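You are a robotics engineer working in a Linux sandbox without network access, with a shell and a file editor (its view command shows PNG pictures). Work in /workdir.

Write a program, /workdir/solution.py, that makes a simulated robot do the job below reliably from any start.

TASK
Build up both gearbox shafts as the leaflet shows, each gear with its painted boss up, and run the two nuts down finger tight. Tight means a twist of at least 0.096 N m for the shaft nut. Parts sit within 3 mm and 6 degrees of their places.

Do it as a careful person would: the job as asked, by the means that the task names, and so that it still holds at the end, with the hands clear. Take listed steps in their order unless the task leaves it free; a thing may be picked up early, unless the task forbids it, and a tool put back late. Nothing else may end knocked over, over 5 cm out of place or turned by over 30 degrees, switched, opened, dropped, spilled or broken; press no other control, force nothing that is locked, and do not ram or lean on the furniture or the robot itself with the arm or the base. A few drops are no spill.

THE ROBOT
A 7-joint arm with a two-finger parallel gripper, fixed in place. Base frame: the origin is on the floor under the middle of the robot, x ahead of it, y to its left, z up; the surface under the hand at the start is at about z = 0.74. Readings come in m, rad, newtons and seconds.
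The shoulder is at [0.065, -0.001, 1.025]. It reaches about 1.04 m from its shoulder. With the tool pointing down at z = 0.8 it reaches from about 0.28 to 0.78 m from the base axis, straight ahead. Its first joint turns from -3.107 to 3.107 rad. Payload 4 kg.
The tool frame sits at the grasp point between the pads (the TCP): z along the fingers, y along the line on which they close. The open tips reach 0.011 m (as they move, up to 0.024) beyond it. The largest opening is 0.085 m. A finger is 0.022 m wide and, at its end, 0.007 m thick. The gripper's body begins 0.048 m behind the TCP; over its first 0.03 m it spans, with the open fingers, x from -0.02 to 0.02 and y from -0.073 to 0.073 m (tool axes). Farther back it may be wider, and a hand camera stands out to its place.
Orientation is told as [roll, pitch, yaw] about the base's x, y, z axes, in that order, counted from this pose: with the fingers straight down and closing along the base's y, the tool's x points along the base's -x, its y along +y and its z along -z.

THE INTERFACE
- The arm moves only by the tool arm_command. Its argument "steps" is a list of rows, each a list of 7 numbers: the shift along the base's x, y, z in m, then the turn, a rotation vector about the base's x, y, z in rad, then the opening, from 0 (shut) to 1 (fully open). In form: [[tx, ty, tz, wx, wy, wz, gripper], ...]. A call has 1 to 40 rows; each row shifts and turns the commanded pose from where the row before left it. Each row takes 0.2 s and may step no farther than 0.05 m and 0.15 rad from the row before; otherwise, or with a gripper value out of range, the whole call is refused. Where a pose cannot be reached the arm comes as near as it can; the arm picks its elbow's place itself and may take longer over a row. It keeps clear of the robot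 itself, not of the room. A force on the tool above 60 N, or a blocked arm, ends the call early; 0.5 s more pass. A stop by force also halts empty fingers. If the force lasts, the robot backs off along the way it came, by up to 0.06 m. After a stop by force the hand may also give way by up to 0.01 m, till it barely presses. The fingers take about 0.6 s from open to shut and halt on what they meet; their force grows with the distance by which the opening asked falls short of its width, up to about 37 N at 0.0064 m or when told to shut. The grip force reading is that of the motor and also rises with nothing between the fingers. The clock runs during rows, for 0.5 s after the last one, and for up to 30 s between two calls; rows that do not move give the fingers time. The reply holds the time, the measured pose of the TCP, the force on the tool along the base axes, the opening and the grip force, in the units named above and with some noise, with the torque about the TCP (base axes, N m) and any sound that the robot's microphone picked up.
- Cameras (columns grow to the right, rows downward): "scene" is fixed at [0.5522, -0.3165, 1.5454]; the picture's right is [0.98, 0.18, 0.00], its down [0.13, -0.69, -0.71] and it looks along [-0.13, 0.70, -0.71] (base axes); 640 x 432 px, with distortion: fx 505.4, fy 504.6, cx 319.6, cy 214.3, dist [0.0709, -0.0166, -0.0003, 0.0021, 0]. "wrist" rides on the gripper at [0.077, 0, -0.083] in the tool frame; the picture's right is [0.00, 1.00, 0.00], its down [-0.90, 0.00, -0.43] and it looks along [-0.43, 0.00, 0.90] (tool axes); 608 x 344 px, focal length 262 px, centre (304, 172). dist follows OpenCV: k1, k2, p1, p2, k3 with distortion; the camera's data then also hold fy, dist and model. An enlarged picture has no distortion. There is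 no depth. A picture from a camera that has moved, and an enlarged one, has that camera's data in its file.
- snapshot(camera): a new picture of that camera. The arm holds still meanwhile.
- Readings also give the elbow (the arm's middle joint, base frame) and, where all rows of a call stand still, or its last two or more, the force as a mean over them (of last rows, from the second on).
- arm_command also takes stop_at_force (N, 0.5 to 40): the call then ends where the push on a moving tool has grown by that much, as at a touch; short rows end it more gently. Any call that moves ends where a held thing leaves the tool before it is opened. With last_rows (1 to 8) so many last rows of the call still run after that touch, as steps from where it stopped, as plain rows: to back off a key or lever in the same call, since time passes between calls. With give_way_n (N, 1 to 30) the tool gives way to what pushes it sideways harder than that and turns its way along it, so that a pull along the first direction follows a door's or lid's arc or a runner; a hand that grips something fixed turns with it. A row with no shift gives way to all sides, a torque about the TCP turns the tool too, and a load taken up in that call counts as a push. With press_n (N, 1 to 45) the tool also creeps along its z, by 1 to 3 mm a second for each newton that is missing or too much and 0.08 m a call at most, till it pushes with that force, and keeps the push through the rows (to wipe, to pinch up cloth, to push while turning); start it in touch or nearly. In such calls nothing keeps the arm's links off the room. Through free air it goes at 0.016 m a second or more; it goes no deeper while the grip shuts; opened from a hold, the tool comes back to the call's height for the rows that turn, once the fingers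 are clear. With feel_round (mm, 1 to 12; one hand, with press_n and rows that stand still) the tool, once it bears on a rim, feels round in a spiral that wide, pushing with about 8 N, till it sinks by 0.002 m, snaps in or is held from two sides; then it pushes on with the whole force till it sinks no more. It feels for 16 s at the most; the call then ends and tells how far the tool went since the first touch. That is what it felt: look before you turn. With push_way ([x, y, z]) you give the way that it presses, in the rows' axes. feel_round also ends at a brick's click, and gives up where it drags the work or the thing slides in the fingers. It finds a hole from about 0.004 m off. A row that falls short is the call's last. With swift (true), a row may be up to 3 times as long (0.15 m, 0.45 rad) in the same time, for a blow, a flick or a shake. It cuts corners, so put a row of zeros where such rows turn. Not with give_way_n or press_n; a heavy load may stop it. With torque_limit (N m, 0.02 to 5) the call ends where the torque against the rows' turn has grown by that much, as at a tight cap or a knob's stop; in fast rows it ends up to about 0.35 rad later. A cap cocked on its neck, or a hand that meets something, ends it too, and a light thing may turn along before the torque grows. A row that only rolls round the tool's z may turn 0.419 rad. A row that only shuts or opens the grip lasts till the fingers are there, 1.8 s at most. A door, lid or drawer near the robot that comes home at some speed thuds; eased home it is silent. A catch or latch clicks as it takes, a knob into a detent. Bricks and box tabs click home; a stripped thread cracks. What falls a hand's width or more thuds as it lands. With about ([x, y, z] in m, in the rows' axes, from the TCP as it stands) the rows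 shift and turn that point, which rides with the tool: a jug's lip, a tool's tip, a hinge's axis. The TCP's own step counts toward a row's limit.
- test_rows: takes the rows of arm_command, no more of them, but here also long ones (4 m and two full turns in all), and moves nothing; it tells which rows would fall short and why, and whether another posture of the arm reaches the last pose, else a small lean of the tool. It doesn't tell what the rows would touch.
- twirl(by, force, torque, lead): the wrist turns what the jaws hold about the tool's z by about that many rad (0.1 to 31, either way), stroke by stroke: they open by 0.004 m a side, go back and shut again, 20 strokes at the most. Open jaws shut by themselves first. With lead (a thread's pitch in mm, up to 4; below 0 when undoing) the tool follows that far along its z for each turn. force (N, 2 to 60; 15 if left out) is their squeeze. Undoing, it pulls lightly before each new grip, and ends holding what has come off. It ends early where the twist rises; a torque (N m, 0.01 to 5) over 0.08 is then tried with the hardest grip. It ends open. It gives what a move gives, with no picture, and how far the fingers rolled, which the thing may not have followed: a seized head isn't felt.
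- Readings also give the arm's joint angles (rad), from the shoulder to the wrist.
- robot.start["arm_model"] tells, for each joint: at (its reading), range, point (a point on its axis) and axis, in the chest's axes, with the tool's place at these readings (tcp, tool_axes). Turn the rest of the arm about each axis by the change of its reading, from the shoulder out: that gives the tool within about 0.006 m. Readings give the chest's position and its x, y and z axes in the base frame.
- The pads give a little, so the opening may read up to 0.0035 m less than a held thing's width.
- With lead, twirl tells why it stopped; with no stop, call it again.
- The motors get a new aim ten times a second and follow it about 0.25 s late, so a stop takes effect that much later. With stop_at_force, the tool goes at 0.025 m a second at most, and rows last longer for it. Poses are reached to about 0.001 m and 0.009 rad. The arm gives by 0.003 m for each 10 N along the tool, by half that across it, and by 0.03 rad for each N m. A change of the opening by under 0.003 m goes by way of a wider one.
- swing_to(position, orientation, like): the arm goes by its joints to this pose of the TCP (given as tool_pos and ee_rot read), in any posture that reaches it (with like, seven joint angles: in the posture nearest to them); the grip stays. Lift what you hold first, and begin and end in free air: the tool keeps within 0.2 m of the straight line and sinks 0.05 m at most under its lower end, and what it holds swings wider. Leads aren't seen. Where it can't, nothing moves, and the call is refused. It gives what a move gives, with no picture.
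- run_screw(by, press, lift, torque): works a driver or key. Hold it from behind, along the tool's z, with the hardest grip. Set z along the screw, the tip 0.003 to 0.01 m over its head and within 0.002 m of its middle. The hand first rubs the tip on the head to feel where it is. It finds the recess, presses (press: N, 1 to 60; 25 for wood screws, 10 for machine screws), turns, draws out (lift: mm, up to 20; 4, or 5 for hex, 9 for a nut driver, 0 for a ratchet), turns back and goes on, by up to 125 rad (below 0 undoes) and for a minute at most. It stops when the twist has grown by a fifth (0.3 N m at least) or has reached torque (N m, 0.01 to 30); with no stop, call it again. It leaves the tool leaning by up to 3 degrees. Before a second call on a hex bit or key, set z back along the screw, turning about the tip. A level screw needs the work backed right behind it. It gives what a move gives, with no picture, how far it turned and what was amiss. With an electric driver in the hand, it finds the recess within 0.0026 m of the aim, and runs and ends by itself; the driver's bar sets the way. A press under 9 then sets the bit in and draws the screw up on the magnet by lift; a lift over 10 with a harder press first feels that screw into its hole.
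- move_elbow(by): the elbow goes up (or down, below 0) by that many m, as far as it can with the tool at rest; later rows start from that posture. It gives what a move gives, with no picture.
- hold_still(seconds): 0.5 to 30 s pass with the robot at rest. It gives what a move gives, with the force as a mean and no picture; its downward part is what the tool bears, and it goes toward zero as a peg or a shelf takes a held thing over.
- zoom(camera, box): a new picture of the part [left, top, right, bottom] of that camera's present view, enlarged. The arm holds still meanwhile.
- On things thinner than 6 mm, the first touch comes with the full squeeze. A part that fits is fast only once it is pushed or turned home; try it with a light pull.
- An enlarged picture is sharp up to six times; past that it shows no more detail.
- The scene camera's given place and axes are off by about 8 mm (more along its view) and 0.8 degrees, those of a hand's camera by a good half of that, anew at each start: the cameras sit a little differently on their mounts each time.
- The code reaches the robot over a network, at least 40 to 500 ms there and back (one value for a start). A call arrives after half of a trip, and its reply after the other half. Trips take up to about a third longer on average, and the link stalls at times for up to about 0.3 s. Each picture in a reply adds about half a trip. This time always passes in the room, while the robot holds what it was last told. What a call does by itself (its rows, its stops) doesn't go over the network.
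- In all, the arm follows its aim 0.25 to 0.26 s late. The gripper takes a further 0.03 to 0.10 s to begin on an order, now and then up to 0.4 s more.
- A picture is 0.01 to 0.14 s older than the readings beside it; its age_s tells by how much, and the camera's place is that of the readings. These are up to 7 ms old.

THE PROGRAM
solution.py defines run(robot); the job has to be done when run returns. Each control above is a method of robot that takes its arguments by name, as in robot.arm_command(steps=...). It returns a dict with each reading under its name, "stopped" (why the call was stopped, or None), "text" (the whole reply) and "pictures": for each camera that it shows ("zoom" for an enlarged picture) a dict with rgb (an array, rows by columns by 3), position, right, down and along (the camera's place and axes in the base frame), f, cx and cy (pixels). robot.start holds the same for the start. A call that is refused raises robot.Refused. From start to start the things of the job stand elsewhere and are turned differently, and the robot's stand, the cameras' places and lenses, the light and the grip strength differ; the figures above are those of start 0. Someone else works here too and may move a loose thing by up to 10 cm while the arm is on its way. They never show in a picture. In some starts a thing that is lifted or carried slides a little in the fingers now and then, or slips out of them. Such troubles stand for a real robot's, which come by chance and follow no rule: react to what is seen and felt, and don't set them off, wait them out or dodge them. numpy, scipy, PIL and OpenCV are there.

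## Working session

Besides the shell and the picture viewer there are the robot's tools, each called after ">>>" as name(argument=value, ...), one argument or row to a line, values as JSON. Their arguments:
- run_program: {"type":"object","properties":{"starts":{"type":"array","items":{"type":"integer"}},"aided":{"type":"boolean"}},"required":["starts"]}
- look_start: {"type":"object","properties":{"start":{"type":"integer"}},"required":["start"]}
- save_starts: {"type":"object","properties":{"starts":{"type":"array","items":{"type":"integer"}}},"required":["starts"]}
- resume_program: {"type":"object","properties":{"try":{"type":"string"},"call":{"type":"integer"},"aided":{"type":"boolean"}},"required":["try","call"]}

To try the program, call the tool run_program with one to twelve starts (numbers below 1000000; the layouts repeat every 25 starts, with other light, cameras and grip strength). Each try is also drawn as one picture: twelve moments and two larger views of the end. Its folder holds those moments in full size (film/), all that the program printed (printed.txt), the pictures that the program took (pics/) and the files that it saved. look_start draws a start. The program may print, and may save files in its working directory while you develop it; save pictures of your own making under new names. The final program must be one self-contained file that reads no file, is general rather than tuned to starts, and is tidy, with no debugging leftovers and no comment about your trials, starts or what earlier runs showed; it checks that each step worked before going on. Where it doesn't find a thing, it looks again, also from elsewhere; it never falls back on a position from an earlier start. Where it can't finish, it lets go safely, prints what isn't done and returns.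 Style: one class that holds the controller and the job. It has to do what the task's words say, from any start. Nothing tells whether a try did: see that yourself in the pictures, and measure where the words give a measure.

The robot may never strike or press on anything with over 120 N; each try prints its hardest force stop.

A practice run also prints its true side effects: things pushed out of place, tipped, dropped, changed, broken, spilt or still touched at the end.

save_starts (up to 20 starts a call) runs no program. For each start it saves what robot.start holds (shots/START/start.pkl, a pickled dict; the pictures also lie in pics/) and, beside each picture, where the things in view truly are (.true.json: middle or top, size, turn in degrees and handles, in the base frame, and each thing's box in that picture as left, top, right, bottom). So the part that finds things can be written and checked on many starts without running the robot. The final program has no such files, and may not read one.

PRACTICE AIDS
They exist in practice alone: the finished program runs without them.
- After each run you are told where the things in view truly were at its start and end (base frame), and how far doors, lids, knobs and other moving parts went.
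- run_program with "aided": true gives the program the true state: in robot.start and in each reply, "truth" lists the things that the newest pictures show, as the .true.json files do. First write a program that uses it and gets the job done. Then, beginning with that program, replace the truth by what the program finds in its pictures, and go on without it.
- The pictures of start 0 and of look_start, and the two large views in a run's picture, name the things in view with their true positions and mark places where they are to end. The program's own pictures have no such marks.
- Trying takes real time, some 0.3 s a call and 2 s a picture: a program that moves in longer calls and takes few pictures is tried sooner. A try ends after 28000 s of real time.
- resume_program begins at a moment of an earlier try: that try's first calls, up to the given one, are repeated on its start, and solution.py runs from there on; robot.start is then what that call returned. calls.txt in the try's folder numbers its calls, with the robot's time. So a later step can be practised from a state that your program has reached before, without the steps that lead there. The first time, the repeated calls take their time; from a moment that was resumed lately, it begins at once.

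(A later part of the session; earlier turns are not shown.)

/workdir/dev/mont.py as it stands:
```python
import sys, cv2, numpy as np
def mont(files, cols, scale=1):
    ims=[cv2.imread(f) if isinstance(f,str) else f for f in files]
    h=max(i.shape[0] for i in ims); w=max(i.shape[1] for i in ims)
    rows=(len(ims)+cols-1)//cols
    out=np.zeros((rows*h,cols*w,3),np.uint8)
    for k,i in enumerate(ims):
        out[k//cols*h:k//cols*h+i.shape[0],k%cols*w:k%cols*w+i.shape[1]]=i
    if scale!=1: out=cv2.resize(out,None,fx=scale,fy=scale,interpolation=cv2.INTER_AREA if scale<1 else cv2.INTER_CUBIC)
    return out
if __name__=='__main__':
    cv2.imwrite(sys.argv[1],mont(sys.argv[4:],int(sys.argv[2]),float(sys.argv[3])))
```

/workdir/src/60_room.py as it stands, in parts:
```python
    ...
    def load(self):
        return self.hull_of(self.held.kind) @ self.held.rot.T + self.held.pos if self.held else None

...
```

```bash
cd /workdir && cat src/70_pick.py src/75_stray.py
```

```text
    # ------------------------------------------------------------------ fetching a part

    def still_loose(self, kind):
        built = sum(part.kind is kind for stack in self.stacks.values() for part in stack)
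        return sum(name == kind.name for name, _ in STEPS) - built

    def note_parts(self, view, middle, half):
        """Brings the list of loose parts up to date with a picture; returns those that it shows."""
        seen = self.spot_parts(view, middle, half, [kind for kind in KINDS.values() if self.still_loose(kind)])
        older = [old for old in self.loose
                 if all(np.linalg.norm(old.pos - new.pos) > 0.8 * new.kind.radius for new in seen)]
        for kind in KINDS.values():
            fresh = [part for part in seen if part.kind is kind]
            same = [part for part in older if part.kind is kind]
            if fresh and same and len(fresh) + len(same) > self.still_loose(kind):
                moved = min(same, key=lambda old: min(np.linalg.norm(old.pos - new.pos) for new in fresh))
                older = [part for part in older if part is not moved]
        self.loose = older + seen
        return seen

    def survey(self, wanted, spin=0.0):
        """Looks over the table, patch by patch, until all the wanted kinds of part have shown."""
        for x, y in ((-0.33, 0.1), (-0.33, -0.11), (0, -0.14), (0, 0.12), (0.33, 0.14), (0.33, -0.1)):
            if all(sum(part.kind is kind for part in self.loose) >= self.still_loose(kind) for kind in wanted):
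                return
            middle = self.on_plate(x, y, 0.01)
            self.note_parts(self.go_and_look(middle, 0.40, 0.16, spin), middle, 0.33)

    def grip_pose(self, part, yaw, lean):
        """The tool's pose with the pads round a part, leaning about the line on which they close."""
        kind = part.kind
        rot = self.turn(UP * yaw) @ self.turn([0, lean, 0]) @ FINGERS_DOWN
        low_side = -np.sign(rot[2, 0])
        across = 0.007 * min(1.0, abs(lean) / 0.35)
        height = max(kind.shoulder, kind.height - 0.012) + 0.002 + (0.011 - across) * abs(np.sin(lean))
        return part.pos + UP * (height - kind.height) - rot @ [low_side * across, 0, self.fingertip(2 * kind.grip)], rot

    def plan_grip(self, part):
        """The most upright grip on a part that is in reach and has room: yaw, lean and the opening before it."""
        posts, width, best = self.posts(without=part), 2 * part.kind.grip, (-np.inf, None)
        yaws = np.arange(24) * np.pi / 12
        if part.kind is NUT:
            yaws = self.turn_vector(part.rot)[2] + np.pi / 2 + np.arange(6) * np.pi / 3
        for lean in sorted(np.arange(-8, 9) * 0.1, key=abs):
            if best[0] > 0.01 - 0.02 * abs(lean):
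                break
            for yaw in yaws:
                pos, rot = self.grip_pose(part, yaw, lean)
                if self.in_reach(pos, rot) and self.in_reach(pos + UP * 0.05, rot):
                    for gap in (width + 0.014, width + 0.008):
                        room = self.clearance(pos, rot, gap, posts)
                        merit = min(room, 0.01) - 0.02 * abs(lean) - 0.0005 * abs(self.spin_of(pos, rot)) \
                            - 0.3 * (width + 0.014 - gap)
                        if room > 0.002 and merit > best[0]:
                            best = (merit, (yaw, lean, gap))
        if best[1] is None:
            raise Setback(f"the {part.kind.name} cannot be reached")
        return best[1]

    def locate(self, kind, near):
        """Looks down on a part of this kind, the one nearest to a point, wherever it lies by now."""
        for spin in (0.0, 0.0, 1.5, -1.5):
            if not any(part.kind is kind for part in self.loose):
                self.survey([kind], spin)
            for part in sorted((part for part in self.loose if part.kind is kind),
                               key=lambda part: np.linalg.norm(part.pos - near)):
                seen = self.note_parts(self.go_and_look(part.pos, 0.31, 0.13, spin), part.pos, 0.2)
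                seen = [new for new in seen if new.kind is kind]
                if seen:
                    return min(seen, key=lambda new: np.linalg.norm(new.pos - part.pos))
                self.loose = [other for other in self.loose if other is not part]
        raise Setback(f"the {kind.name} was not found")

    def reach_round(self, part):
        """Brings the open fingers round a part, after a last look at it from close by."""
        kind = part.kind
        yaw, lean, self.gap = self.plan_grip(part)
        pos, rot = self.grip_pose(part, yaw, lean)
        self.travel(pos + UP * 0.05, rot)
        view = self.look(part.pos, kind.radius + 0.022)
        shifts = self.level_grid((0, 0), 0.004, 0.0004, 0).reshape(-1, 3)
        score, at, axes = self.best_pose(view, kind, part.pos, [part.rot], shifts, 0.0003)
        at, axes, fit = self.fit_part(view, kind, at, axes, (0.001, 0.0006), (1e-5, 1e-4))
        self.debug('close', kind.name, round(score, 2), round(fit, 2), ((at - part.pos) * 1000).round(1), np.round([yaw, lean, self.gap], 3))
        if score + fit < 1.1:
            raise Setback(f"the {kind.name} is no longer where it was")
        part.pos, part.rot = at, axes
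        if kind is NUT:
            yaw += self.wrap(self.turn_vector(part.rot)[2] + np.pi / 2 - yaw, np.pi / 3)
        pos, rot = self.grip_pose(part, yaw, lean)
        if self.settle(pos + UP * 0.022, rot) or self.move(pos, rot, stop_at_force=4):
            raise Setback(f"the fingers did not get round the {kind.name}")

    def grasp(self, part):
        kind = part.kind
        self.reach_round(part)
        self.set_gap(2 * kind.grip - 0.010)
        if abs(self.reading["finger_gap"] + 0.001 - 2 * kind.grip) > 0.003:
            raise Setback(f"the fingers did not close on the {kind.name}")
        self.loose = [other for other in self.loose if other is not part]
        self.held = Record(kind=kind, pos=self.rot.T @ (part.pos - self.pos) * [1, 0, 1], rot=self.rot.T @ part.rot)

    def fetch(self, kind, near):
        """Picks up a loose part. A nut has to sit square in the hand, so a far one is first set down nearer."""
        self.grasp(self.locate(kind, near))
        self.move(self.pos + UP * 0.05)
        if kind is NUT and abs(self.held.rot[2, 2]) < np.cos(0.08):
            self.put_down()
            self.grasp(self.locate(kind, self.pos))
            self.move(self.pos + UP * 0.05)

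    def measure_held(self):
        """Sees how the part sits between the pads, as it may have slid."""
        kind, pos, rot = self.held.kind, self.pos + self.rot @ self.held.pos, self.rot @ self.held.rot
        view = self.look(pos, kind.grip + 0.01)
        shifts = self.level_grid((0, 0), 0.008, 0.0005, 0).reshape(-1, 3)[:, [0, 2, 1]] @ self.rot.T
        rots = self.turn(np.outer(np.arange(-0.3, 0.31, 0.05), self.rot[:, 1])) @ rot
        score, pos, rot = self.best_pose(view, kind, pos, rots, shifts, 0.0003)
        pos, rot, fit = self.fit_part(view, kind, pos, rot, (0.001, 0.0006, 0.0004), (0.02, 0.3))
        self.debug('held', kind.name, round(score, 2), round(fit, 2), ((self.rot.T @ (pos - self.pos) - self.held.pos) * 1000).round(1), np.degrees(self.turn_vector(self.rot.T @ rot @ self.held.rot.T)).round(1))
        if fit < 0.7:
            raise Setback(f"the {kind.name} does not sit well in the fingers")
        self.held.pos, self.held.rot = self.rot.T @ (pos - self.pos), self.rot.T @ rot

    def underside(self):
        """The middle of the held part's lower face."""
        return self.pos + self.rot @ (self.held.pos - self.held.rot[:, 2] * self.held.kind.height)

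    def holding_at(self, point, yaw):
        """The tool's pose that holds the part upright with the middle of its underside at a point."""
        rot = self.turn(UP * yaw) @ self.held.rot.T
        return point + UP * self.held.kind.height - rot @ self.held.pos, rot

    def shift_by(self, way, force):
        """Moves straight up or down, giving way to the sides; returns how far it ends above its goal."""
        goal, count = self.pos[2] + way, int(abs(way) / 0.004) + 1
        self.command([np.eye(6)[2] * way / count] * count, stop_at_force=force, give_way_n=2)
        self.debug('shift', round(way, 4), round(self.pos[2] - goal, 4), ((self.underside() - self.plate.pos) @ self.plate.rot * 1000).round(1), self.reading['wrist_force'], bool(self.reading['stopped']))
        return self.pos[2] - goal

    def shift_to(self, height, force):
        return self.shift_by(self.table + height - self.underside()[2], force)

    def release(self):
        self.held = None
        self.set_gap(min(FULL_GAP, self.reading["finger_gap"] + 0.011))

    def bare_spots(self, kind):
        """Places on the table with room for a part, where an upright hand reaches it; the nearest first."""
        posts, room = self.posts(), kind.radius + 0.025
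        spots = [self.on_plate(x, y, 0) for x in np.arange(-0.34, 0.35, 0.02) for y in np.arange(-0.14, 0.15, 0.02)
                 if max(abs(x) - PLATE_HALF[0], abs(y) - PLATE_HALF[1]) > room]
        return sorted((spot for spot in spots if self.in_reach(spot + UP * 0.12, self.hand(spot, 0.0))
                       and (np.linalg.norm(posts[:, :2] - spot[:2], axis=1) - posts[:, 2]).min() > room),
                      key=lambda spot: np.linalg.norm(spot - self.pos))

    def resting_poses(self):
        """Poses of the tool that rest the held part on the table: level, else about to fall level, else on its rim."""
        kind, axis, load, posts = self.held.kind, self.held.rot[:, 2], self.load(), self.posts()
        slant, gap = np.arctan2(axis[0], -axis[2]), min(FULL_GAP, self.reading["finger_gap"] + 0.011)
        for tilt in (0.0, 0.15, 0.3, 0.45, 0.6, 0.75, np.pi / 2):
            leaning = self.turn([0, slant - np.copysign(tilt, slant), 0]) @ FINGERS_DOWN
            height = -(load @ leaning[2]).min()
            if height + self.lowest(leaning, self.reading["finger_gap"]) < 0.0005:
                continue
            for spot in self.bare_spots(kind):
                rots = self.turn(np.outer(np.arange(12) * np.pi / 6, UP)) @ leaning
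                for rot in sorted(rots, key=lambda rot: abs(self.spin_of(spot, rot))):
                    pos = spot + UP * height - rot @ load.mean(0) * [1, 1, 0]
                    if self.in_reach(pos, rot) and self.clearance(pos, rot, gap, posts) > 0.003 \
                            and self.comfortable(pos, rot) and self.comfortable(pos + UP * 0.06, rot):
                        yield spot, pos, rot
                        break

    def put_down(self):
        """Sets the held part on a bare spot of the table."""
        kind = self.held.kind
        for _, (spot, pos, rot) in zip(range(3), self.resting_poses()):
            self.debug('put down', ((spot - self.plate.pos) @ self.plate.rot).round(2), 'lean', np.arccos(-rot[2, 2]).round(2), 'tilt', np.arccos((rot @ self.held.rot)[2, 2]).round(2))
            self.travel(pos + UP * 0.05, rot)
            self.settle(pos + UP * 0.015, rot)
            arrived = self.move(pos, rot, stop_at_force=4) is None or self.pos[2] < pos[2] + 0.008
            if arrived:
                self.release()
                self.loose.append(Record(kind=kind, pos=spot + UP * kind.height, rot=np.eye(3)))
            self.move(pos + UP * 0.06)
            if arrived:
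                return
        raise Setback(f"there is no room to set the {kind.name} down")

    # ------------------------------------------------------------------ a part that has tumbled

    def stray_grips(self, part):
        """Grips across a part's widest band, with their merit: much of the band on the pads, little turning left."""
        kind, band = part.kind, part.kind.shoulder or part.kind.height
        hub, tip = part.pos - part.rot[:, 2] * (kind.height - band / 2), self.fingertip(2 * kind.radius)
        line = np.linspace(-band / 2, band / 2, 15)[:, None] * part.rot[:, 2]
        for axis in (part.rot[:, 2], -part.rot[:, 2])[:1 if kind.teeth else 2]:
            level = np.hypot(*axis[:2]) < 0.1
            for heading in np.arange(12) * np.pi / 6 if level else [np.arctan2(axis[1], axis[0])]:
                for lean, spin in product(np.arange(-0.6, 1.05, 0.1), (0, np.pi)):
                    rot = self.turn(UP * heading) @ self.turn([0, lean, 0]) @ self.turn(UP * spin) @ FINGERS_DOWN
                    slant = np.arccos(np.clip(-rot[:, 2] @ axis, -1, 1))
                    for across, depth in product((0, -0.007, 0.007), (0.007, 0.004, 0.001, -0.002)):
                        pos = hub - rot @ [across, 0, tip - depth]
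                        x, _, z = ((hub + line - pos) @ rot).T
                        touch = band * np.mean((np.abs(x) < 0.010) & (z < tip - 0.001))
                        floor = pos[2] + self.lowest(rot, 2 * kind.radius) - self.table
                        if touch > 0.003 and floor > 0.002:
                            yield min(touch, 0.01) / 0.02 - max(slant, 0.5) - 0.1 * abs(lean) + 10 * depth, pos, rot

    def right(self, part):
        """Picks a part up as it lies and sets it down on the bare table, the right way up or on the way there."""
        kind, posts = part.kind, self.posts()
        self.gap = min(FULL_GAP, 2 * kind.radius + 0.014)
        for _, pos, rot in sorted(self.stray_grips(part), key=lambda grip: -grip[0]):
            if self.in_reach(pos, rot) and self.clearance(pos, rot, self.gap, posts) > 0.002 \
                    and self.comfortable(pos, rot) and self.comfortable(pos + UP * 0.06, rot):
                break
        else:
            raise Setback(f"the {kind.name} lies where it cannot be gripped")
        self.debug('right', kind.name, round(_, 2), 'lean', np.arccos(-rot[2, 2]).round(2), 'slant', np.arccos(-rot[:, 2] @ part.rot[:, 2]).round(2))
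        self.travel(pos + UP * (0.04 + kind.radius), rot)
        if self.move(pos, rot, stop_at_force=4) and self.pos[2] > pos[2] + 0.004:
            raise Setback(f"the fingers did not get round the {kind.name}")
        top, axes = part.pos, part.rot
        if not kind.teeth and self.rot[:, 2] @ axes[:, 2] > 0:
            top, axes = top - axes[:, 2] * kind.height, axes @ FINGERS_DOWN
        self.set_gap(2 * (kind.radius if kind.teeth else kind.grip) - 0.011)
        self.held = Record(kind=kind, pos=self.rot.T @ (top - self.pos), rot=self.rot.T @ axes)
        self.check_grip()
        self.move(self.pos + UP * 0.05)
        self.put_down()

    def views_round(self, point, radius):
        self.gap = FULL_GAP
        return [self.go_and_look(point, 0.21, radius + 0.022, spin, -0.1) for spin in (2.1, 0.0, -2.1)]
```

```bash
cd /workdir && cat src/80_fit.py src/85_job.py src/99_run.py; cat dev/mk.sh dev/dbg.py dev/off.py dev/showlog.py dev/full.py
```

```text
    # ------------------------------------------------------------------ putting a part on its shaft

    def seat_of(self, shaft):
        return COLLAR_TOP + sum(part.kind.height for part in self.stacks[shaft])

    def above_seat(self, part, shaft):
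        return part.pos[2] - part.kind.height - self.table - self.seat_of(shaft)

    def lowest_hold(self, shaft, yaw):
        """How far down a shaft the hand can take the part before the shaft's end would meet the palm."""
        posts, seat = self.posts(), self.seat_of(shaft)
        for height in np.arange(seat, SHAFT_TOP[shaft], 0.002):
            pos, rot = self.holding_at(self.on_shaft(shaft, height), yaw)
            if self.in_reach(pos, rot) and self.clearance(pos, rot, self.gap + 0.016, posts) > 0.0015:
                return height + 0.003 * (height > seat)
        return np.inf

    def thread_on(self, shaft, yaw, deepest):
        """Lines the held part up over a shaft and lowers it; where it catches, it is lifted and lined up anew."""
        top = SHAFT_TOP[shaft]
        for last in (False, False, True):
            self.travel(*self.holding_at(self.on_shaft(shaft, top + 0.02), yaw))
            self.measure_held()
            if self.settle(*self.holding_at(self.on_shaft(shaft, top + 0.003), yaw)):
                break
            goal = np.clip(self.lowest_hold(shaft, yaw), deepest, top - 0.006)
            if self.shift_to(goal, 10) < 0.003 or last and self.underside()[2] < self.table + top - 0.01:
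                return
            self.shift_to(top + 0.015, 20)
        raise Setback(f"the {self.held.kind.name} does not go onto its shaft")

    def slide_on(self, shaft):
        """Takes the held part down its shaft, a splined one with its grooves on the splines, and lets it go."""
        kind, top = self.held.kind, SHAFT_TOP[shaft]
        yaws = self.turn_vector(self.plate.rot)[2] + np.arange(0, 2 * np.pi, np.pi / (3 if kind.splined else 6))
        poses = [(yaw, self.holding_at(self.on_shaft(shaft, top + 0.02), yaw)) for yaw in yaws]
        effort, yaw = min(((self.lowest_hold(shaft, yaw) + 0.001 * abs(self.spin_of(*pose)), yaw)
                           for yaw, pose in poses if self.in_reach(*pose)), default=(np.inf, None))
        if effort > top:
            raise Setback(f"the hand cannot bring the {kind.name} to its shaft")
        self.thread_on(shaft, yaw, self.seat_of(shaft))
        self.release()

    def about_part(self):
        return [float(v) for v in self.underside() - self.pos]

    def ease_down(self, part, shaft):
        """Frees a part that hangs on the way down its shaft, by turning it to and fro under a light push."""
        self.grasp(part)
        yaw = self.turn_vector(self.rot @ self.held.rot)[2]
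        start = self.underside()[2]
        for step in (0.03, -0.03, -0.03, 0.03):
            if start - self.underside()[2] < 0.004:
                self.command([np.eye(6)[5] * step] * 10, press_n=3, torque_limit=0.2, about=self.about_part())
        self.shift_to(min(self.lowest_hold(shaft, yaw), self.underside()[2] - self.table), 10)
        self.release()

    def spot_on_shaft(self, kind, shaft):
        """The part of this kind that is on a shaft above those already built, if one is."""
        top, seat = SHAFT_TOP[shaft], self.seat_of(shaft)
        over, seated = self.on_shaft(shaft, top + 0.045), self.on_shaft(shaft, seat + kind.height)
        self.back_off()
        spin = np.clip(self.spin_of(self.pos, self.rot), -2.7, 2.7)
        for spin in (spin, spin - np.copysign(2.0, spin)):
            rot = self.hand(over, spin)
            self.travel(over + 0.035 * rot[:, 0], rot)
            view = self.look((seated + self.on_shaft(shaft, top)) / 2, 0.045)
            turns = np.arange(6) * np.pi / 18 if kind is NUT else [0.0]
            score, pos, rot = self.best_pose(view, kind, seated, self.turn(np.outer(turns, UP)) @ self.plate.rot,
                                             np.outer(np.arange(-0.002, top - seat, 0.0005), UP), 0.0002)
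            pos, rot, fit = self.fit_part(view, kind, pos, rot, (0.001, 0.0006), (0.002, 0.02))
            self.debug('shaft', kind.name, round(score, 2), round(fit, 2), ((pos - seated) * 1000).round(1))
            if score + fit > 1.25 and self.has_colour(view, kind, pos, rot):
                return Record(kind=kind, pos=self.on_shaft(shaft, pos[2] - self.table),
                              rot=self.turn(UP * self.turn_vector(rot)[2]))
        return None

    def start_nut(self, shaft):
        """Sets the held nut on the thread, gives it most of a turn under a light push and lets it go."""
        yaw = self.turn_vector(self.hand(self.on_shaft(shaft, 0), 2.2) @ self.held.rot)[2]
        self.thread_on(shaft, yaw, SHAFT_TOP[shaft] - 0.006)
        self.command([np.eye(6)[5] * -0.15] * 30, press_n=5, torque_limit=0.15, about=self.about_part())
        self.debug('started', ((self.underside() - self.plate.pos) @ self.plate.rot * 1000).round(1), self.reading['wrist_force'], self.reading['stopped'])
        self.shift_by(0.001, 10)
        self.release()

    def twirl_nut(self, nut, by):
        """Turns a nut on its thread by so many radians at the most; returns whether it has come tight."""
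        self.reach_round(nut)
        self.take(self.robot.twirl(by=float(by), lead=float(1000 * THREAD_PITCH * np.sign(by)), torque=FINGER_TIGHT))
        tight = by > 0 and "torque asked for" in (self.reading["stopped"] or "")
        self.debug('twirl', by, self.reading['fingers rolled'], self.reading['stopped'], self.reading['wrist_force'], self.reading['joint angles'])
        self.set_gap(2 * NUT.grip + 0.014)
        self.back_off()
        self.unwind()
        self.debug('unwound', self.reading['joint angles'])
        return tight

    # ------------------------------------------------------------------ the job

    def back_off(self):
        """Rises straight up until the hand and its load are clear of the shafts and of what lies near."""
        if self.leaflet is None:
            return
        posts, gap = self.posts(), self.reading["finger_gap"]
        rise = max(0.0, self.table + 0.07 - self.pos[2])
        for shaft, top in SHAFT_TOP.items():
            if np.linalg.norm((self.on_shaft(shaft, 0) - self.pos)[:2]) < 0.04:
                lowest = self.underside()[2] if self.held else self.pos[2] - self.fingertip(gap)
                rise = max(rise, self.table + top + 0.02 - lowest)
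        while rise < 0.1 and self.clearance(self.pos + UP * rise, self.rot, gap, posts, self.load()) < 0.008:
            rise += 0.01
        if rise > 0.002:
            self.move(self.pos + UP * rise)

    def let_go(self):
        """Leaves the hand empty and in free air."""
        if self.held:
            self.back_off()
            self.put_down()
        else:
            self.set_gap(min(FULL_GAP, max(self.gap, self.reading["finger_gap"] + 0.008)))
            self.back_off()

    def persist(self, step, tries):
        """Repeats a step until it returns something; after a setback it begins again with an empty hand."""
        for _ in range(tries):
            try:
                if self.troubled:
                    self.let_go()
                    self.troubled = False
                result = step()
                if result:
                    return result
            except (Setback, self.robot.Refused) as setback:
                print(f"Setback: {setback}")
                self.troubled = True
        raise Setback("too many tries")

    def get_bearings(self):
        self.find_plate()
        self.calibrate()
        self.find_leaflet()
        self.survey(KINDS.values())
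        return True

    def assemble(self, kind, shaft):
        """One step of the leaflet. Each round looks where the part is, and does what is left to do from there."""
        brought = tight = False

        def next_round():
            nonlocal brought, tight
            part = self.spot_on_shaft(kind, shaft) if brought else None
            if part is None:
                self.fetch(kind, self.on_shaft(shaft, 0))
                brought, tight = True, False
                (self.start_nut if kind is NUT else self.slide_on)(shaft)
            elif self.above_seat(part, shaft) < SEATED and (tight or kind is not NUT):
                return part
            elif kind is NUT:
                tight = self.twirl_nut(part, -2.0 if tight else 25.0)
            else:
                self.ease_down(part, shaft)
            return None

        part = self.persist(next_round, 14)
        self.stacks[shaft].append(part)
        self.loose = [other for other in self.loose if np.linalg.norm((other.pos - part.pos)[:2]) > 0.04]

    def run(self):
        left = list(STEPS)
        try:
            self.persist(self.get_bearings, 3)
            while left:
                self.assemble(KINDS[left[0][0]], left[0][1])
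                left.pop(0)
            print("Both shafts are built up and both nuts are finger tight.")
        except Setback:
            print("Not done: " + "; ".join(f"{name} on the {shaft} shaft" for name, shaft in left))
        try:
            self.persist(self.withdraw, 3)
        except Setback:
            print("The hand could not be taken clear.")

    def withdraw(self):
        self.move(*self.raised(self.pos, self.rot, self.table + 0.3))
        return True


def run(robot):
    GearboxJob(robot).run()
#!/bin/bash
cd /workdir
if [ -n "$1" ]; then cat src/[0-8]*.py dev/dbg.py dev/$1.py > solution.py; else cat src/*.py | grep -v 'self\.debug(' > solution.py; fi
python3 -m py_compile solution.py
import pickle,copy,types,glob
np.set_printoptions(suppress=True,linewidth=200)
class Tap:
    def __init__(self,robot,n=0):
        self._r=robot; self.start=robot.start; self.Refused=robot.Refused; self.n=n; self.f=open('trace.txt','w'); self.states={}; self.job=None
    def __getattr__(self,name):
        def call(**k):
            if self.job: self.states[self.n]=self.job.state()
            self.n+=1
            r=getattr(self._r,name)(**k)
            a={x:y for x,y in k.items() if x not in('steps','like')}
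            if 'steps' in k: s=np.array(k['steps']); a['rows']=len(s); a['sum']=(s[:,:6].sum(0)*[1000,1000,1000,1,1,1]).round(2).tolist(); a['g']=round(s[-1,6]*.085,4)
            skip=('tool_pos','ee_rot','joint','elbow','chest','clock','wrist_','finger_','mean force','truth','truly')
            ex=' / '.join(l[:260] for l in r.get('text','').splitlines() if not l.startswith(skip))
            self.f.write(f"{self.n} t={r.get('clock')} [{self.job.tag if self.job else ''}] {name} {a} -> {r.get('tool_pos')} {r.get('ee_rot')} F{r.get('mean force',r.get('wrist_force'))} T{r.get('wrist_torque')} g{r.get('finger_gap')} {r.get('finger_force')} {ex if name not in('zoom','snapshot') else 'pic %d'%len(self.job.log)}\n"); self.f.flush()
            if 'truth' in r: self.truth=r['truth']
            return r
        return call
class Dev(GearboxJob):
    tag=''
    def __init__(self,robot,run=None,call=0):
        tap=Tap(robot,call); self.log=[]
        if run:
            S=pickle.load(open(f'/workdir/runs/{run}/state.pkl','rb')); tap.start=S['start']
        super().__init__(tap); tap.job=self
        if run:
            st=S['states'][call]
            for k,v in st.items(): setattr(self,k,v)
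            for p in self.loose+sum(self.stacks.values(),[])+([self.held] if self.held else []): p.kind=KINDS[p.kind.name]
            if 'tool_pos' in robot.start: self.reading=robot.start
    def debug(self,*a):
        self.robot.f.write('      # '+' '.join(str(x) for x in a)+'\n')
    def assemble(self,kind,shaft):
        self.tag=kind.name+' '+shaft[0]
        return super().assemble(kind,shaft)
    def let_go(self):
        self.debug('LET GO'); return super().let_go()
    def state(self):
        d={k:v for k,v in vars(self).items() if k not in('robot','log','shapes','reading','arm')}
        d['reading']={k:v for k,v in self.reading.items() if k not in('pictures','truth','text','arm_model')}
        return copy.deepcopy(d)
    def look(self,point=None,radius=None):
        v=super().look(point,radius)
        self.log.append(dict(tag=self.tag,pic=dict(rgb=v.rgb,f=v.f,cx=v.centre[0]+.5,cy=v.centre[1]+.5),tool=v.tool,gap=v.gap,point=point,truth=getattr(self.robot,'__dict__').get('truth'),held=copy.deepcopy(self.held),call=self.robot.n))
        return v
    def save(self):
        st={k:v for k,v in self.robot.start.items()}
        self.robot.states[self.robot.n]=self.state()
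        pickle.dump(dict(start=st,mount=vars(self.mount),plate=vars(self.plate) if self.plate else None,extra=dict(leaflet=self.leaflet,white=self.white),states=self.robot.states),open('state.pkl','wb'))
        pickle.dump(self.log,open('log.pkl','wb'))
import sys,pickle,glob,types,cv2,numpy as np
src=''.join(open(f).read() for f in sorted(glob.glob('/workdir/src/[0-8]*.py')))
exec(compile(src,'/tmp/sol_src.py','exec')); open('/tmp/sol_src.py','w').write(src)
sys.path.insert(0,'/workdir/dev')
from mont import mont
def load(run):
    run=sorted(glob.glob(f'/workdir/runs/{run}*'),key=len)[0]
    S=pickle.load(open(run+'/state.pkl','rb')); L=pickle.load(open(run+'/log.pkl','rb'))
    j=GearboxJob(types.SimpleNamespace(start=S['start']))
    j.mount=Record(**S['mount'])
    if S['plate']: j.plate=Record(**S['plate']); j.table=j.plate.pos[2]
    for k,v in S.get('extra',{}).items(): setattr(j,k,v)
    V=[]
    for l in L:
        v=j.view_of(l['pic'],*j.camera_at(*l['tool']),l['tool'],l['gap']); v.tag=l['tag']; v.point=l['point']; v.truth=l['truth']; v.held=l.get('held'); v.call=l.get('call'); V.append(v)
    return j,V,S
def draw(j,v,pts,im=None,col=(0,0,255),r=1):
    if im is None: im=v.rgb[...,::-1].copy()
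    for u in j.project(v,pts[:,:3]):
        if abs(u).max()<5000: cv2.circle(im,(int(u[0]*16),int(u[1]*16)),int(r*16),col,-1,cv2.LINE_AA,4)
    return im
import sys,pickle,cv2,numpy as np
sys.path.insert(0,'/workdir/dev')
from mont import mont
L=pickle.load(open(sys.argv[1]+'/log.pkl','rb'))
idx=eval(sys.argv[2]); cols=int(sys.argv[3]); sc=float(sys.argv[4]) if len(sys.argv)>4 else 1
ims=[]
for i in idx:
    im=cv2.cvtColor(L[i]['pic']['rgb'],cv2.COLOR_RGB2BGR)
    cv2.putText(im,f"{i} {L[i]['tag']} f={L[i]['pic']['f']:.0f}",(4,14),0,0.5,(0,255,255),1)
    ims.append(im)
cv2.imwrite('/workdir/dev/m.png',mont(ims,cols,sc))
def run(robot):
    j=Dev(robot)
    try: j.run()
    finally:
        print('clock',j.reading.get('clock'),'calls',j.robot.n); j.save()
```

```bash
cd /workdir && dev/mk.sh full && cat dev/e12.py && grep -n "not in the fingers" -B12 runs/017_start52/trace.txt | cut -c1-260 | tail -40; cat runs/017_start52/printed.txt | tail -30
```

```text
NAMES={'black spacer sleeve':'sleeve','sealed bearing':'bearing','bronze thrust ring':'thrust ring','shaft nut':'nut'}
def truth_near(j,p):
    t=min(j.robot.truth,key=lambda t:np.linalg.norm(np.array(t['centre'][:2])-p[:2])); return t['name'],t['centre'],t['yaw'],t['tilt']
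def flipped(j,part):
    k=copy.copy(part.kind); k.teeth=1
    return Record(kind=k,pos=part.pos,rot=part.rot)
class Tumbler(Dev):
    want=None
    def stray_grips(self,part):
        if self.want is None: yield from super().stray_grips(part); return
        k=copy.copy(part.kind); k.teeth=1; band=k.shoulder or k.height
        hub=part.pos-part.rot[:,2]*(k.height-band/2); r=part.rot@FINGERS_DOWN
        yield from super().stray_grips(Record(kind=k,pos=hub+r[:,2]*(k.height-band/2),rot=r))
    def resting_poses(self):
        if self.want is None: yield from super().resting_poses(); return
        kind, axis, load, posts = self.held.kind, self.held.rot[:, 2], self.load(), self.posts()
        slant, gap = np.arctan2(axis[0], -axis[2]), min(FULL_GAP, self.reading["finger_gap"] + 0.011)
        for tilt in self.want:
            leaning = self.turn([0, min(self.wrap(slant - tilt), self.wrap(slant + tilt), key=abs), 0]) @ FINGERS_DOWN
            height = -(load @ leaning[2]).min()
            if height + self.lowest(leaning, self.reading["finger_gap"]) < 0.0005: continue
            for spot in self.bare_spots(kind):
                rots = self.turn(np.outer(np.arange(12) * np.pi / 6, UP)) @ leaning
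                for rot in sorted(rots, key=lambda rot: abs(self.spin_of(spot, rot))):
                    pos = spot + UP * height - rot @ load.mean(0) * [1, 1, 0]
                    if self.in_reach(pos, rot) and self.clearance(pos, rot, gap, posts) > 0.003 and self.comfortable(pos, rot) and self.comfortable(pos + UP * 0.06, rot):
                        self.left=Record(kind=kind,pos=pos+rot@self.held.pos,rot=rot@self.held.rot)
                        yield spot, pos, rot
                        break
    def shots(self,tag,kind,p):
        self.tag=tag+' '+kind.name
        self.go_and_look(np.array([*p[:2],self.table+.012]),0.31,0.13)
        print(tag,kind.name,truth_near(self,p))
        self.views_round(np.array(truth_near(self,p)[1])+np.random.uniform(-.006,.006,3),kind.radius)
    def tumble(self,part,want):
        self.want=want; self.loose=[p for p in self.loose if np.linalg.norm((p.pos-part.pos)[:2])>.03]
        self.right(part); self.want=None
        return self.left
def run(robot):
    j=Tumbler(robot)
    try:
        j.get_bearings()
        for name in ('nut','sleeve','bearing','thrust ring','red gear','blue gear','orange gear','yellow gear'):
            k=KINDS[name]; j.tag='prep'
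            try:
                p=j.tumble(j.locate(k,j.plate.pos),[np.pi/2*-1,-1.5,-1.4,-1.3])
                j.shots('side',k,p.pos-p.rot[:,2]*k.height/2)
                if name in('red gear','blue gear','orange gear'):
                    j.tag='prep'; p=j.tumble(p,[np.pi,np.pi-.15,np.pi-.3,np.pi-.45,np.pi-.6])
                    j.shots('down',k,p.pos-p.rot[:,2]*k.height/2)
            except Setback as e:
                print(name,'SETBACK',e); j.want=None; j.let_go()
    finally: j.save()
side nut ('shaft nut', [0.499, 0.485, 0.752], 60.0, 90)
side sleeve ('black spacer sleeve', [0.424, 0.435, 0.754], 1.0, 90)
side bearing ('sealed bearing', [0.663, 0.345, 0.76], 0.0, 90)
side thrust ring ('bronze thrust ring', [0.46, 0.233, 0.76], 180.0, 90)
side red gear ('red marked gear', [0.434, 0.29, 0.761], -30.0, 90)
down red gear ('red marked gear', [0.432, 0.3, 0.752], -14.0, 180)
side blue gear ('blue marked gear', [0.43, 0.55, 0.77], 60.0, 90)
down blue gear ('blue marked gear', [0.424, 0.55, 0.751], 105.0, 180)
side orange gear ('orange marked gear', [0.61, -0.029, 0.775], -61.0, 90)
orange gear SETBACK the orange gear is not in the fingers
side yellow gear ('yellow marked gear', [0.462, 0.374, 0.765], 0.0, 90)
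```

>>> run_program(
  starts=[8,9,10,11],
  aided=true,
)

```text
start 8: the program ran to its end; ended at 1022 s after 412 calls; force stops 0; side effects: none; picture: runs/018_start8/film.png
truly, at the start (base frame, m): red marked gear middle [0.415, 0.604, 0.752], turned 71.0 degrees; black spacer sleeve middle [0.267, 0.433, 0.748], turned -146.0 degrees; yellow marked gear middle [0.378, 0.393, 0.751], turned -29.0 degrees; blue marked gear middle [0.455, 0.45, 0.751], turned 42.0 degrees; sealed bearing middle [0.371, 0.268, 0.746], turned 22.0 degrees; orange marked gear middle [0.777, 0.003, 0.752], turned -14.0 degrees; black spacer sleeve middle [0.458, 0.234, 0.748], turned 6.0 degrees; green marked gear middle [0.645, 0.027, 0.752], turned 24.0 degrees; bronze thrust ring middle [0.535, 0.124, 0.745], turned -56.0 degrees; purple marked gear middle [0.754, 0.133, 0.751], turned 178.0 degrees; sealed bearing middle [0.768, 0.227, 0.746], turned 137.0 degrees; shaft nut middle [0.608, 0.103, 0.747], turned -73.0 degrees; shaft nut middle [0.573, 0.164, 0.747], turned -138.0 degrees
truly, at the end (base frame, m): red marked gear middle [0.523, 0.346, 0.788], turned 75.0 degrees; yellow marked gear middle [0.523, 0.347, 0.827], turned -45.0 degrees; blue marked gear middle [0.523, 0.346, 0.849], turned 16.0 degrees; sealed bearing middle [0.524, 0.346, 0.866], turned 7.0 degrees; orange marked gear middle [0.617, 0.253, 0.788], turned -1.0 degrees; black spacer sleeve middle [0.523, 0.347, 0.808], turned 24.0 degrees; green marked gear middle [0.617, 0.253, 0.828], turned 73.0 degrees; bronze thrust ring middle [0.617, 0.253, 0.845], turned -44.0 degrees; purple marked gear middle [0.617, 0.253, 0.861], turned -164.0 degrees; sealed bearing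 middle [0.617, 0.253, 0.878], turned 152.0 degrees; shaft nut middle [0.617, 0.253, 0.893], turned 61.0 degrees; shaft nut middle [0.523, 0.346, 0.881], turned 133.0 degrees; leaflet middle [0.667, 0.655, 0.873], turned -45.0 degrees
Setback: the blue gear is not in the fingers
Both shafts are built up and both nuts are finger tight.
clock 1021.9 calls 412

start 9: the program ran to its end; ended at 969 s after 362 calls; force stops 0; side effects: none; picture: runs/018_start9/film.png
truly, at the start (base frame, m): red marked gear middle [0.215, 0.421, 0.752], turned -51.0 degrees; black spacer sleeve middle [0.331, 0.464, 0.748], turned 89.0 degrees; yellow marked gear middle [0.287, 0.658, 0.751], turned -146.0 degrees; blue marked gear middle [0.31, 0.329, 0.751], turned -145.0 degrees; sealed bearing middle [0.198, 0.533, 0.746], turned -91.0 degrees; orange marked gear middle [0.852, 0.065, 0.752], turned -172.0 degrees; black spacer sleeve middle [0.455, 0.461, 0.748], turned 138.0 degrees; green marked gear middle [0.8, 0.3, 0.752], turned 125.0 degrees; bronze thrust ring middle [0.651, 0.242, 0.745], turned -115.0 degrees; purple marked gear middle [0.706, 0.044, 0.751], turned 68.0 degrees; sealed bearing middle [0.427, 0.157, 0.746], turned -34.0 degrees; shaft nut middle [0.486, 0.198, 0.747], turned 92.0 degrees; shaft nut middle [0.379, 0.25, 0.747], turned 73.0 degrees
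truly, at the end (base frame, m): red marked gear middle [0.418, 0.382, 0.788], turned -104.0 degrees; yellow marked gear middle [0.417, 0.382, 0.827], turned -164.0 degrees; blue marked gear middle [0.418, 0.382, 0.849], turned -164.0 degrees; sealed bearing middle [0.511, 0.289, 0.878], turned -136.0 degrees; orange marked gear middle [0.511, 0.288, 0.788], turned -118.0 degrees; black spacer sleeve middle [0.417, 0.382, 0.808], turned 154.0 degrees; green marked gear middle [0.51, 0.288, 0.828], turned 134.0 degrees; bronze thrust ring middle [0.511, 0.288, 0.845], turned -103.0 degrees; purple marked gear middle [0.511, 0.288, 0.861], turned 74.0 degrees; sealed bearing middle [0.418, 0.382, 0.866], turned -20.0 degrees; shaft nut middle [0.511, 0.288, 0.893], turned -51.0 degrees; shaft nut middle [0.417, 0.382, 0.881], turned 143.0 degrees; leaflet middle [0.562, 0.674, 0.873], turned -32.0 degrees
Both shafts are built up and both nuts are finger tight.
clock 969.2 calls 362

start 10: the program ran to its end; ended at 873 s after 369 calls; force stops 0; side effects: none; picture: runs/018_start10/film.png
truly, at the start (base frame, m): red marked gear middle [0.637, 0.47, 0.752], turned -8.0 degrees; black spacer sleeve middle [0.489, 0.447, 0.748], turned 159.0 degrees; yellow marked gear middle [0.64, 0.387, 0.751], turned 79.0 degrees; blue marked gear middle [0.698, 0.083, 0.751], turned 36.0 degrees; sealed bearing middle [0.619, 0.269, 0.746], turned -34.0 degrees; orange marked gear middle [0.758, -0.025, 0.752], turned -98.0 degrees; black spacer sleeve middle [0.708, -0.22, 0.748], turned -79.0 degrees; green marked gear middle [0.514, -0.164, 0.752], turned -39.0 degrees; bronze thrust ring middle [0.574, -0.321, 0.745], turned -102.0 degrees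; purple marked gear middle [0.677, -0.14, 0.751], turned -114.0 degrees; sealed bearing middle [0.49, -0.408, 0.746], turned 49.0 degrees; shaft nut middle [0.487, 0.051, 0.747], turned 49.0 degrees; shaft nut middle [0.484, 0.238, 0.747], turned 83.0 degrees
truly, at the end (base frame, m): red marked gear middle [0.615, 0.125, 0.788], turned -30.0 degrees; yellow marked gear middle [0.616, 0.125, 0.827], turned 48.0 degrees; blue marked gear middle [0.615, 0.125, 0.849], turned 31.0 degrees; sealed bearing middle [0.615, 0.125, 0.866], turned -65.0 degrees; orange marked gear middle [0.615, -0.007, 0.788], turned -105.0 degrees; green marked gear middle [0.615, -0.007, 0.828], turned -30.0 degrees; bronze thrust ring middle [0.616, -0.007, 0.845], turned -73.0 degrees; purple marked gear middle [0.615, -0.007, 0.861], turned -91.0 degrees; sealed bearing middle [0.615, -0.007, 0.878], turned 79.0 degrees; shaft nut middle [0.615, 0.125, 0.881], turned 169.0 degrees; shaft nut middle [0.615, -0.007, 0.893], turned 157.0 degrees
Both shafts are built up and both nuts are finger tight.
clock 873.3 calls 369

start 11: the program ran to its end; ended at 850 s after 352 calls; force stops 0; side effects: none; picture: runs/018_start11/film.png
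truly, at the start (base frame, m): red marked gear middle [0.336, 0.202, 0.752], turned 65.0 degrees; black spacer sleeve middle [0.509, 0.452, 0.748], turned -85.0 degrees; yellow marked gear middle [0.252, 0.334, 0.751], turned -169.0 degrees; blue marked gear middle [0.48, 0.336, 0.751], turned -161.0 degrees; sealed bearing middle [0.381, 0.462, 0.746], turned 149.0 degrees; orange marked gear middle [0.447, 0.126, 0.752], turned -93.0 degrees; black spacer sleeve middle [0.695, 0.227, 0.748], turned -170.0 degrees; green marked gear middle [0.925, -0.107, 0.752], turned -105.0 degrees; bronze thrust ring middle [0.888, 0.024, 0.745], turned -96.0 degrees; purple marked gear middle [0.582, 0.029, 0.751], turned -81.0 degrees; sealed bearing middle [0.701, 0.033, 0.746], turned -111.0 degrees; shaft nut middle [0.62, -0.081, 0.747], turned 62.0 degrees; shaft nut middle [0.664, 0.285, 0.747], turned 59.0 degrees
truly, at the end (base frame, m): red marked gear middle [0.559, 0.24, 0.788], turned 75.0 degrees; yellow marked gear middle [0.559, 0.24, 0.827], turned 150.0 degrees; blue marked gear middle [0.559, 0.241, 0.849], turned -164.0 degrees; sealed bearing middle [0.653, 0.147, 0.878], turned 104.0 degrees; orange marked gear middle [0.652, 0.147, 0.788], turned -105.0 degrees; black spacer sleeve middle [0.558, 0.24, 0.808], turned -178.0 degrees; green marked gear middle [0.652, 0.147, 0.828], turned -106.0 degrees; bronze thrust ring middle [0.652, 0.147, 0.845], turned -81.0 degrees; purple marked gear middle [0.652, 0.147, 0.861], turned -44.0 degrees; sealed bearing middle [0.559, 0.24, 0.866], turned -95.0 degrees; shaft nut middle [0.652, 0.147, 0.893], turned -130.0 degrees; shaft nut middle [0.559, 0.24, 0.881], turned -179.0 degrees
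Both shafts are built up and both nuts are finger tight.
clock 850.0 calls 352
```

```bash
cd /workdir && cp -r src /tmp/src_v2 && python3 - <<'E'
import pickle
L=pickle.load(open('runs/017_start52/log.pkl','rb'))
for i,l in enumerate(L):
    if l['tag'].startswith(('side','down')): print(i,l['tag'],round(l['pic']['f']),end=' | ')
E
grep -n "LET GO" -B10 runs/017_start52/trace.txt | cut -c1-300
```

```text
21 side nut 406 | 22 side nut 866 | 23 side nut 857 | 24 side nut 866 | 26 side sleeve 406 | 27 side sleeve 866 | 28 side sleeve 866 | 29 side sleeve 857 | 31 side bearing 404 | 32 side bearing 715 | 33 side bearing 820 | 34 side bearing 727 | 36 side thrust ring 406 | 37 side thrust ring 738 | 38 side thrust ring 738 | 39 side thrust ring 738 | 41 side red gear 406 | 42 side red gear 727 | 43 side red gear 727 | 44 side red gear 733 | 45 down red gear 406 | 46 down red gear 727 | 47 down red gear 727 | 48 down red gear 727 | 50 side blue gear 406 | 51 side blue gear 601 | 52 side blue gear 601 | 53 side blue gear 605 | 54 down blue gear 406 | 55 down blue gear 601 | 56 down blue gear 597 | 57 down blue gear 597 | 59 side orange gear 408 | 60 side orange gear 527 | 61 side orange gear 530 | 62 side orange gear 530 | 64 side yellow gear 406 | 65 side yellow gear 672 | 66 side yellow gear 663 | 67 side yellow gear 667 | 247-229 t=None [side orange gear] zoom {'camera': 'wrist', 'box': [154, 0, 456, 171]} -> None None FNone TNone gNone None pic 60
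248-230 t=569.5 [side orange gear] arm_command {'rows': 22, 'sum': [-154.16, 95.5, 0.34, 0.0, 0.0, -2.1], 'g': np.float64(0.085)} -> [0.5086, -0.0259, 0.9015] [-0.002, -0.001, 3.093] F[-0.1, -0.4, -0.5] T[-0.01, 0.0, -0.02] g0.0845 0.1 
249-231 t=None [side orange gear] zoom {'camera': 'wrist', 'box': [153, 0, 453, 170]} -> None None FNone TNone gNone None pic 61
250-232 t=574.9 [side orange gear] arm_command {'rows': 22, 'sum': [160.45, 85.73, -0.08, -0.0, 0.0, -2.1], 'g': np.float64(0.085)} -> [0.6673, 0.0599, 0.901] [0.003, 0.0, 0.99] F[0.2, 0.6, -1.0] T[-0.01, 0.01, 0.0] g0.0845 0.1 
251-233 t=None [side orange gear] zoom {'camera': 'wrist', 'box': [152, 0, 452, 170]} -> None None FNone TNone gNone None pic 62
252-      # right orange gear -0.55 lean 0.5 slant 2.07
253-234 t=581.4 [prep] arm_command {'rows': 27, 'sum': [-68.29, -93.94, -41.14, -0.3, -0.79, 2.56], 'g': np.float64(0.085)} -> [0.5996, -0.0323, 0.8608] [0.002, 0.503, -2.621] F[0.3, 0.4, 0.3] T[-0.02, 0.01, 0.0] g0.0845 0.1 
254-235 t=585.4 [prep] arm_command {'stop_at_force': 4, 'rows': 7, 'sum': [0.13, -0.46, -76.77, 0.0, 0.0, 0.0], 'g': np.float64(0.085)} -> [0.6002, -0.0334, 0.7834] [0.002, 0.501, -2.622] F[-0.7, 0.3, -0.2] T[-0.02, 0.01, -0.02] g0.0845 0.0 
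255-236 t=587.0 [prep] arm_command {'rows': 3, 'sum': [0.0, 0.0, 0.0, 0.0, 0.0, 0.0], 'g': np.float64(0.062)} -> [0.6001, -0.0333, 0.7838] [-0.002, 0.501, -2.623] F[-0.26, -0.01, 0.1] T[0.05, 0.03, -0.04] g0.0707 38.6 
256-237 t=588.9 [prep] arm_command {'rows': 6, 'sum': [0.04, 0.23, 50.32, 0.0, -0.0, 0.0], 'g': np.float64(0.062)} -> [0.6003, -0.0326, 0.835] [-0.002, 0.503, -2.622] F[0.8, -0.1, -0.3] T[0.0, 0.01, -0.01] g0.0606 0.1 
257:      # LET GO
```

```bash
cd /workdir && python3 dev/showlog.py runs/017_start52 "[21,22,23,24,26,27,28,29,31,32,33,34,36,37,38,39,41,42,43,44]" 4 0.7 && cp dev/m.png dev/m2.png && python3 dev/showlog.py runs/017_start52 "[45,46,47,48,50,51,52,53,54,55,56,57,59,60,61,62,64,65,66,67]" 4 0.7
```

```text
(no output)
```

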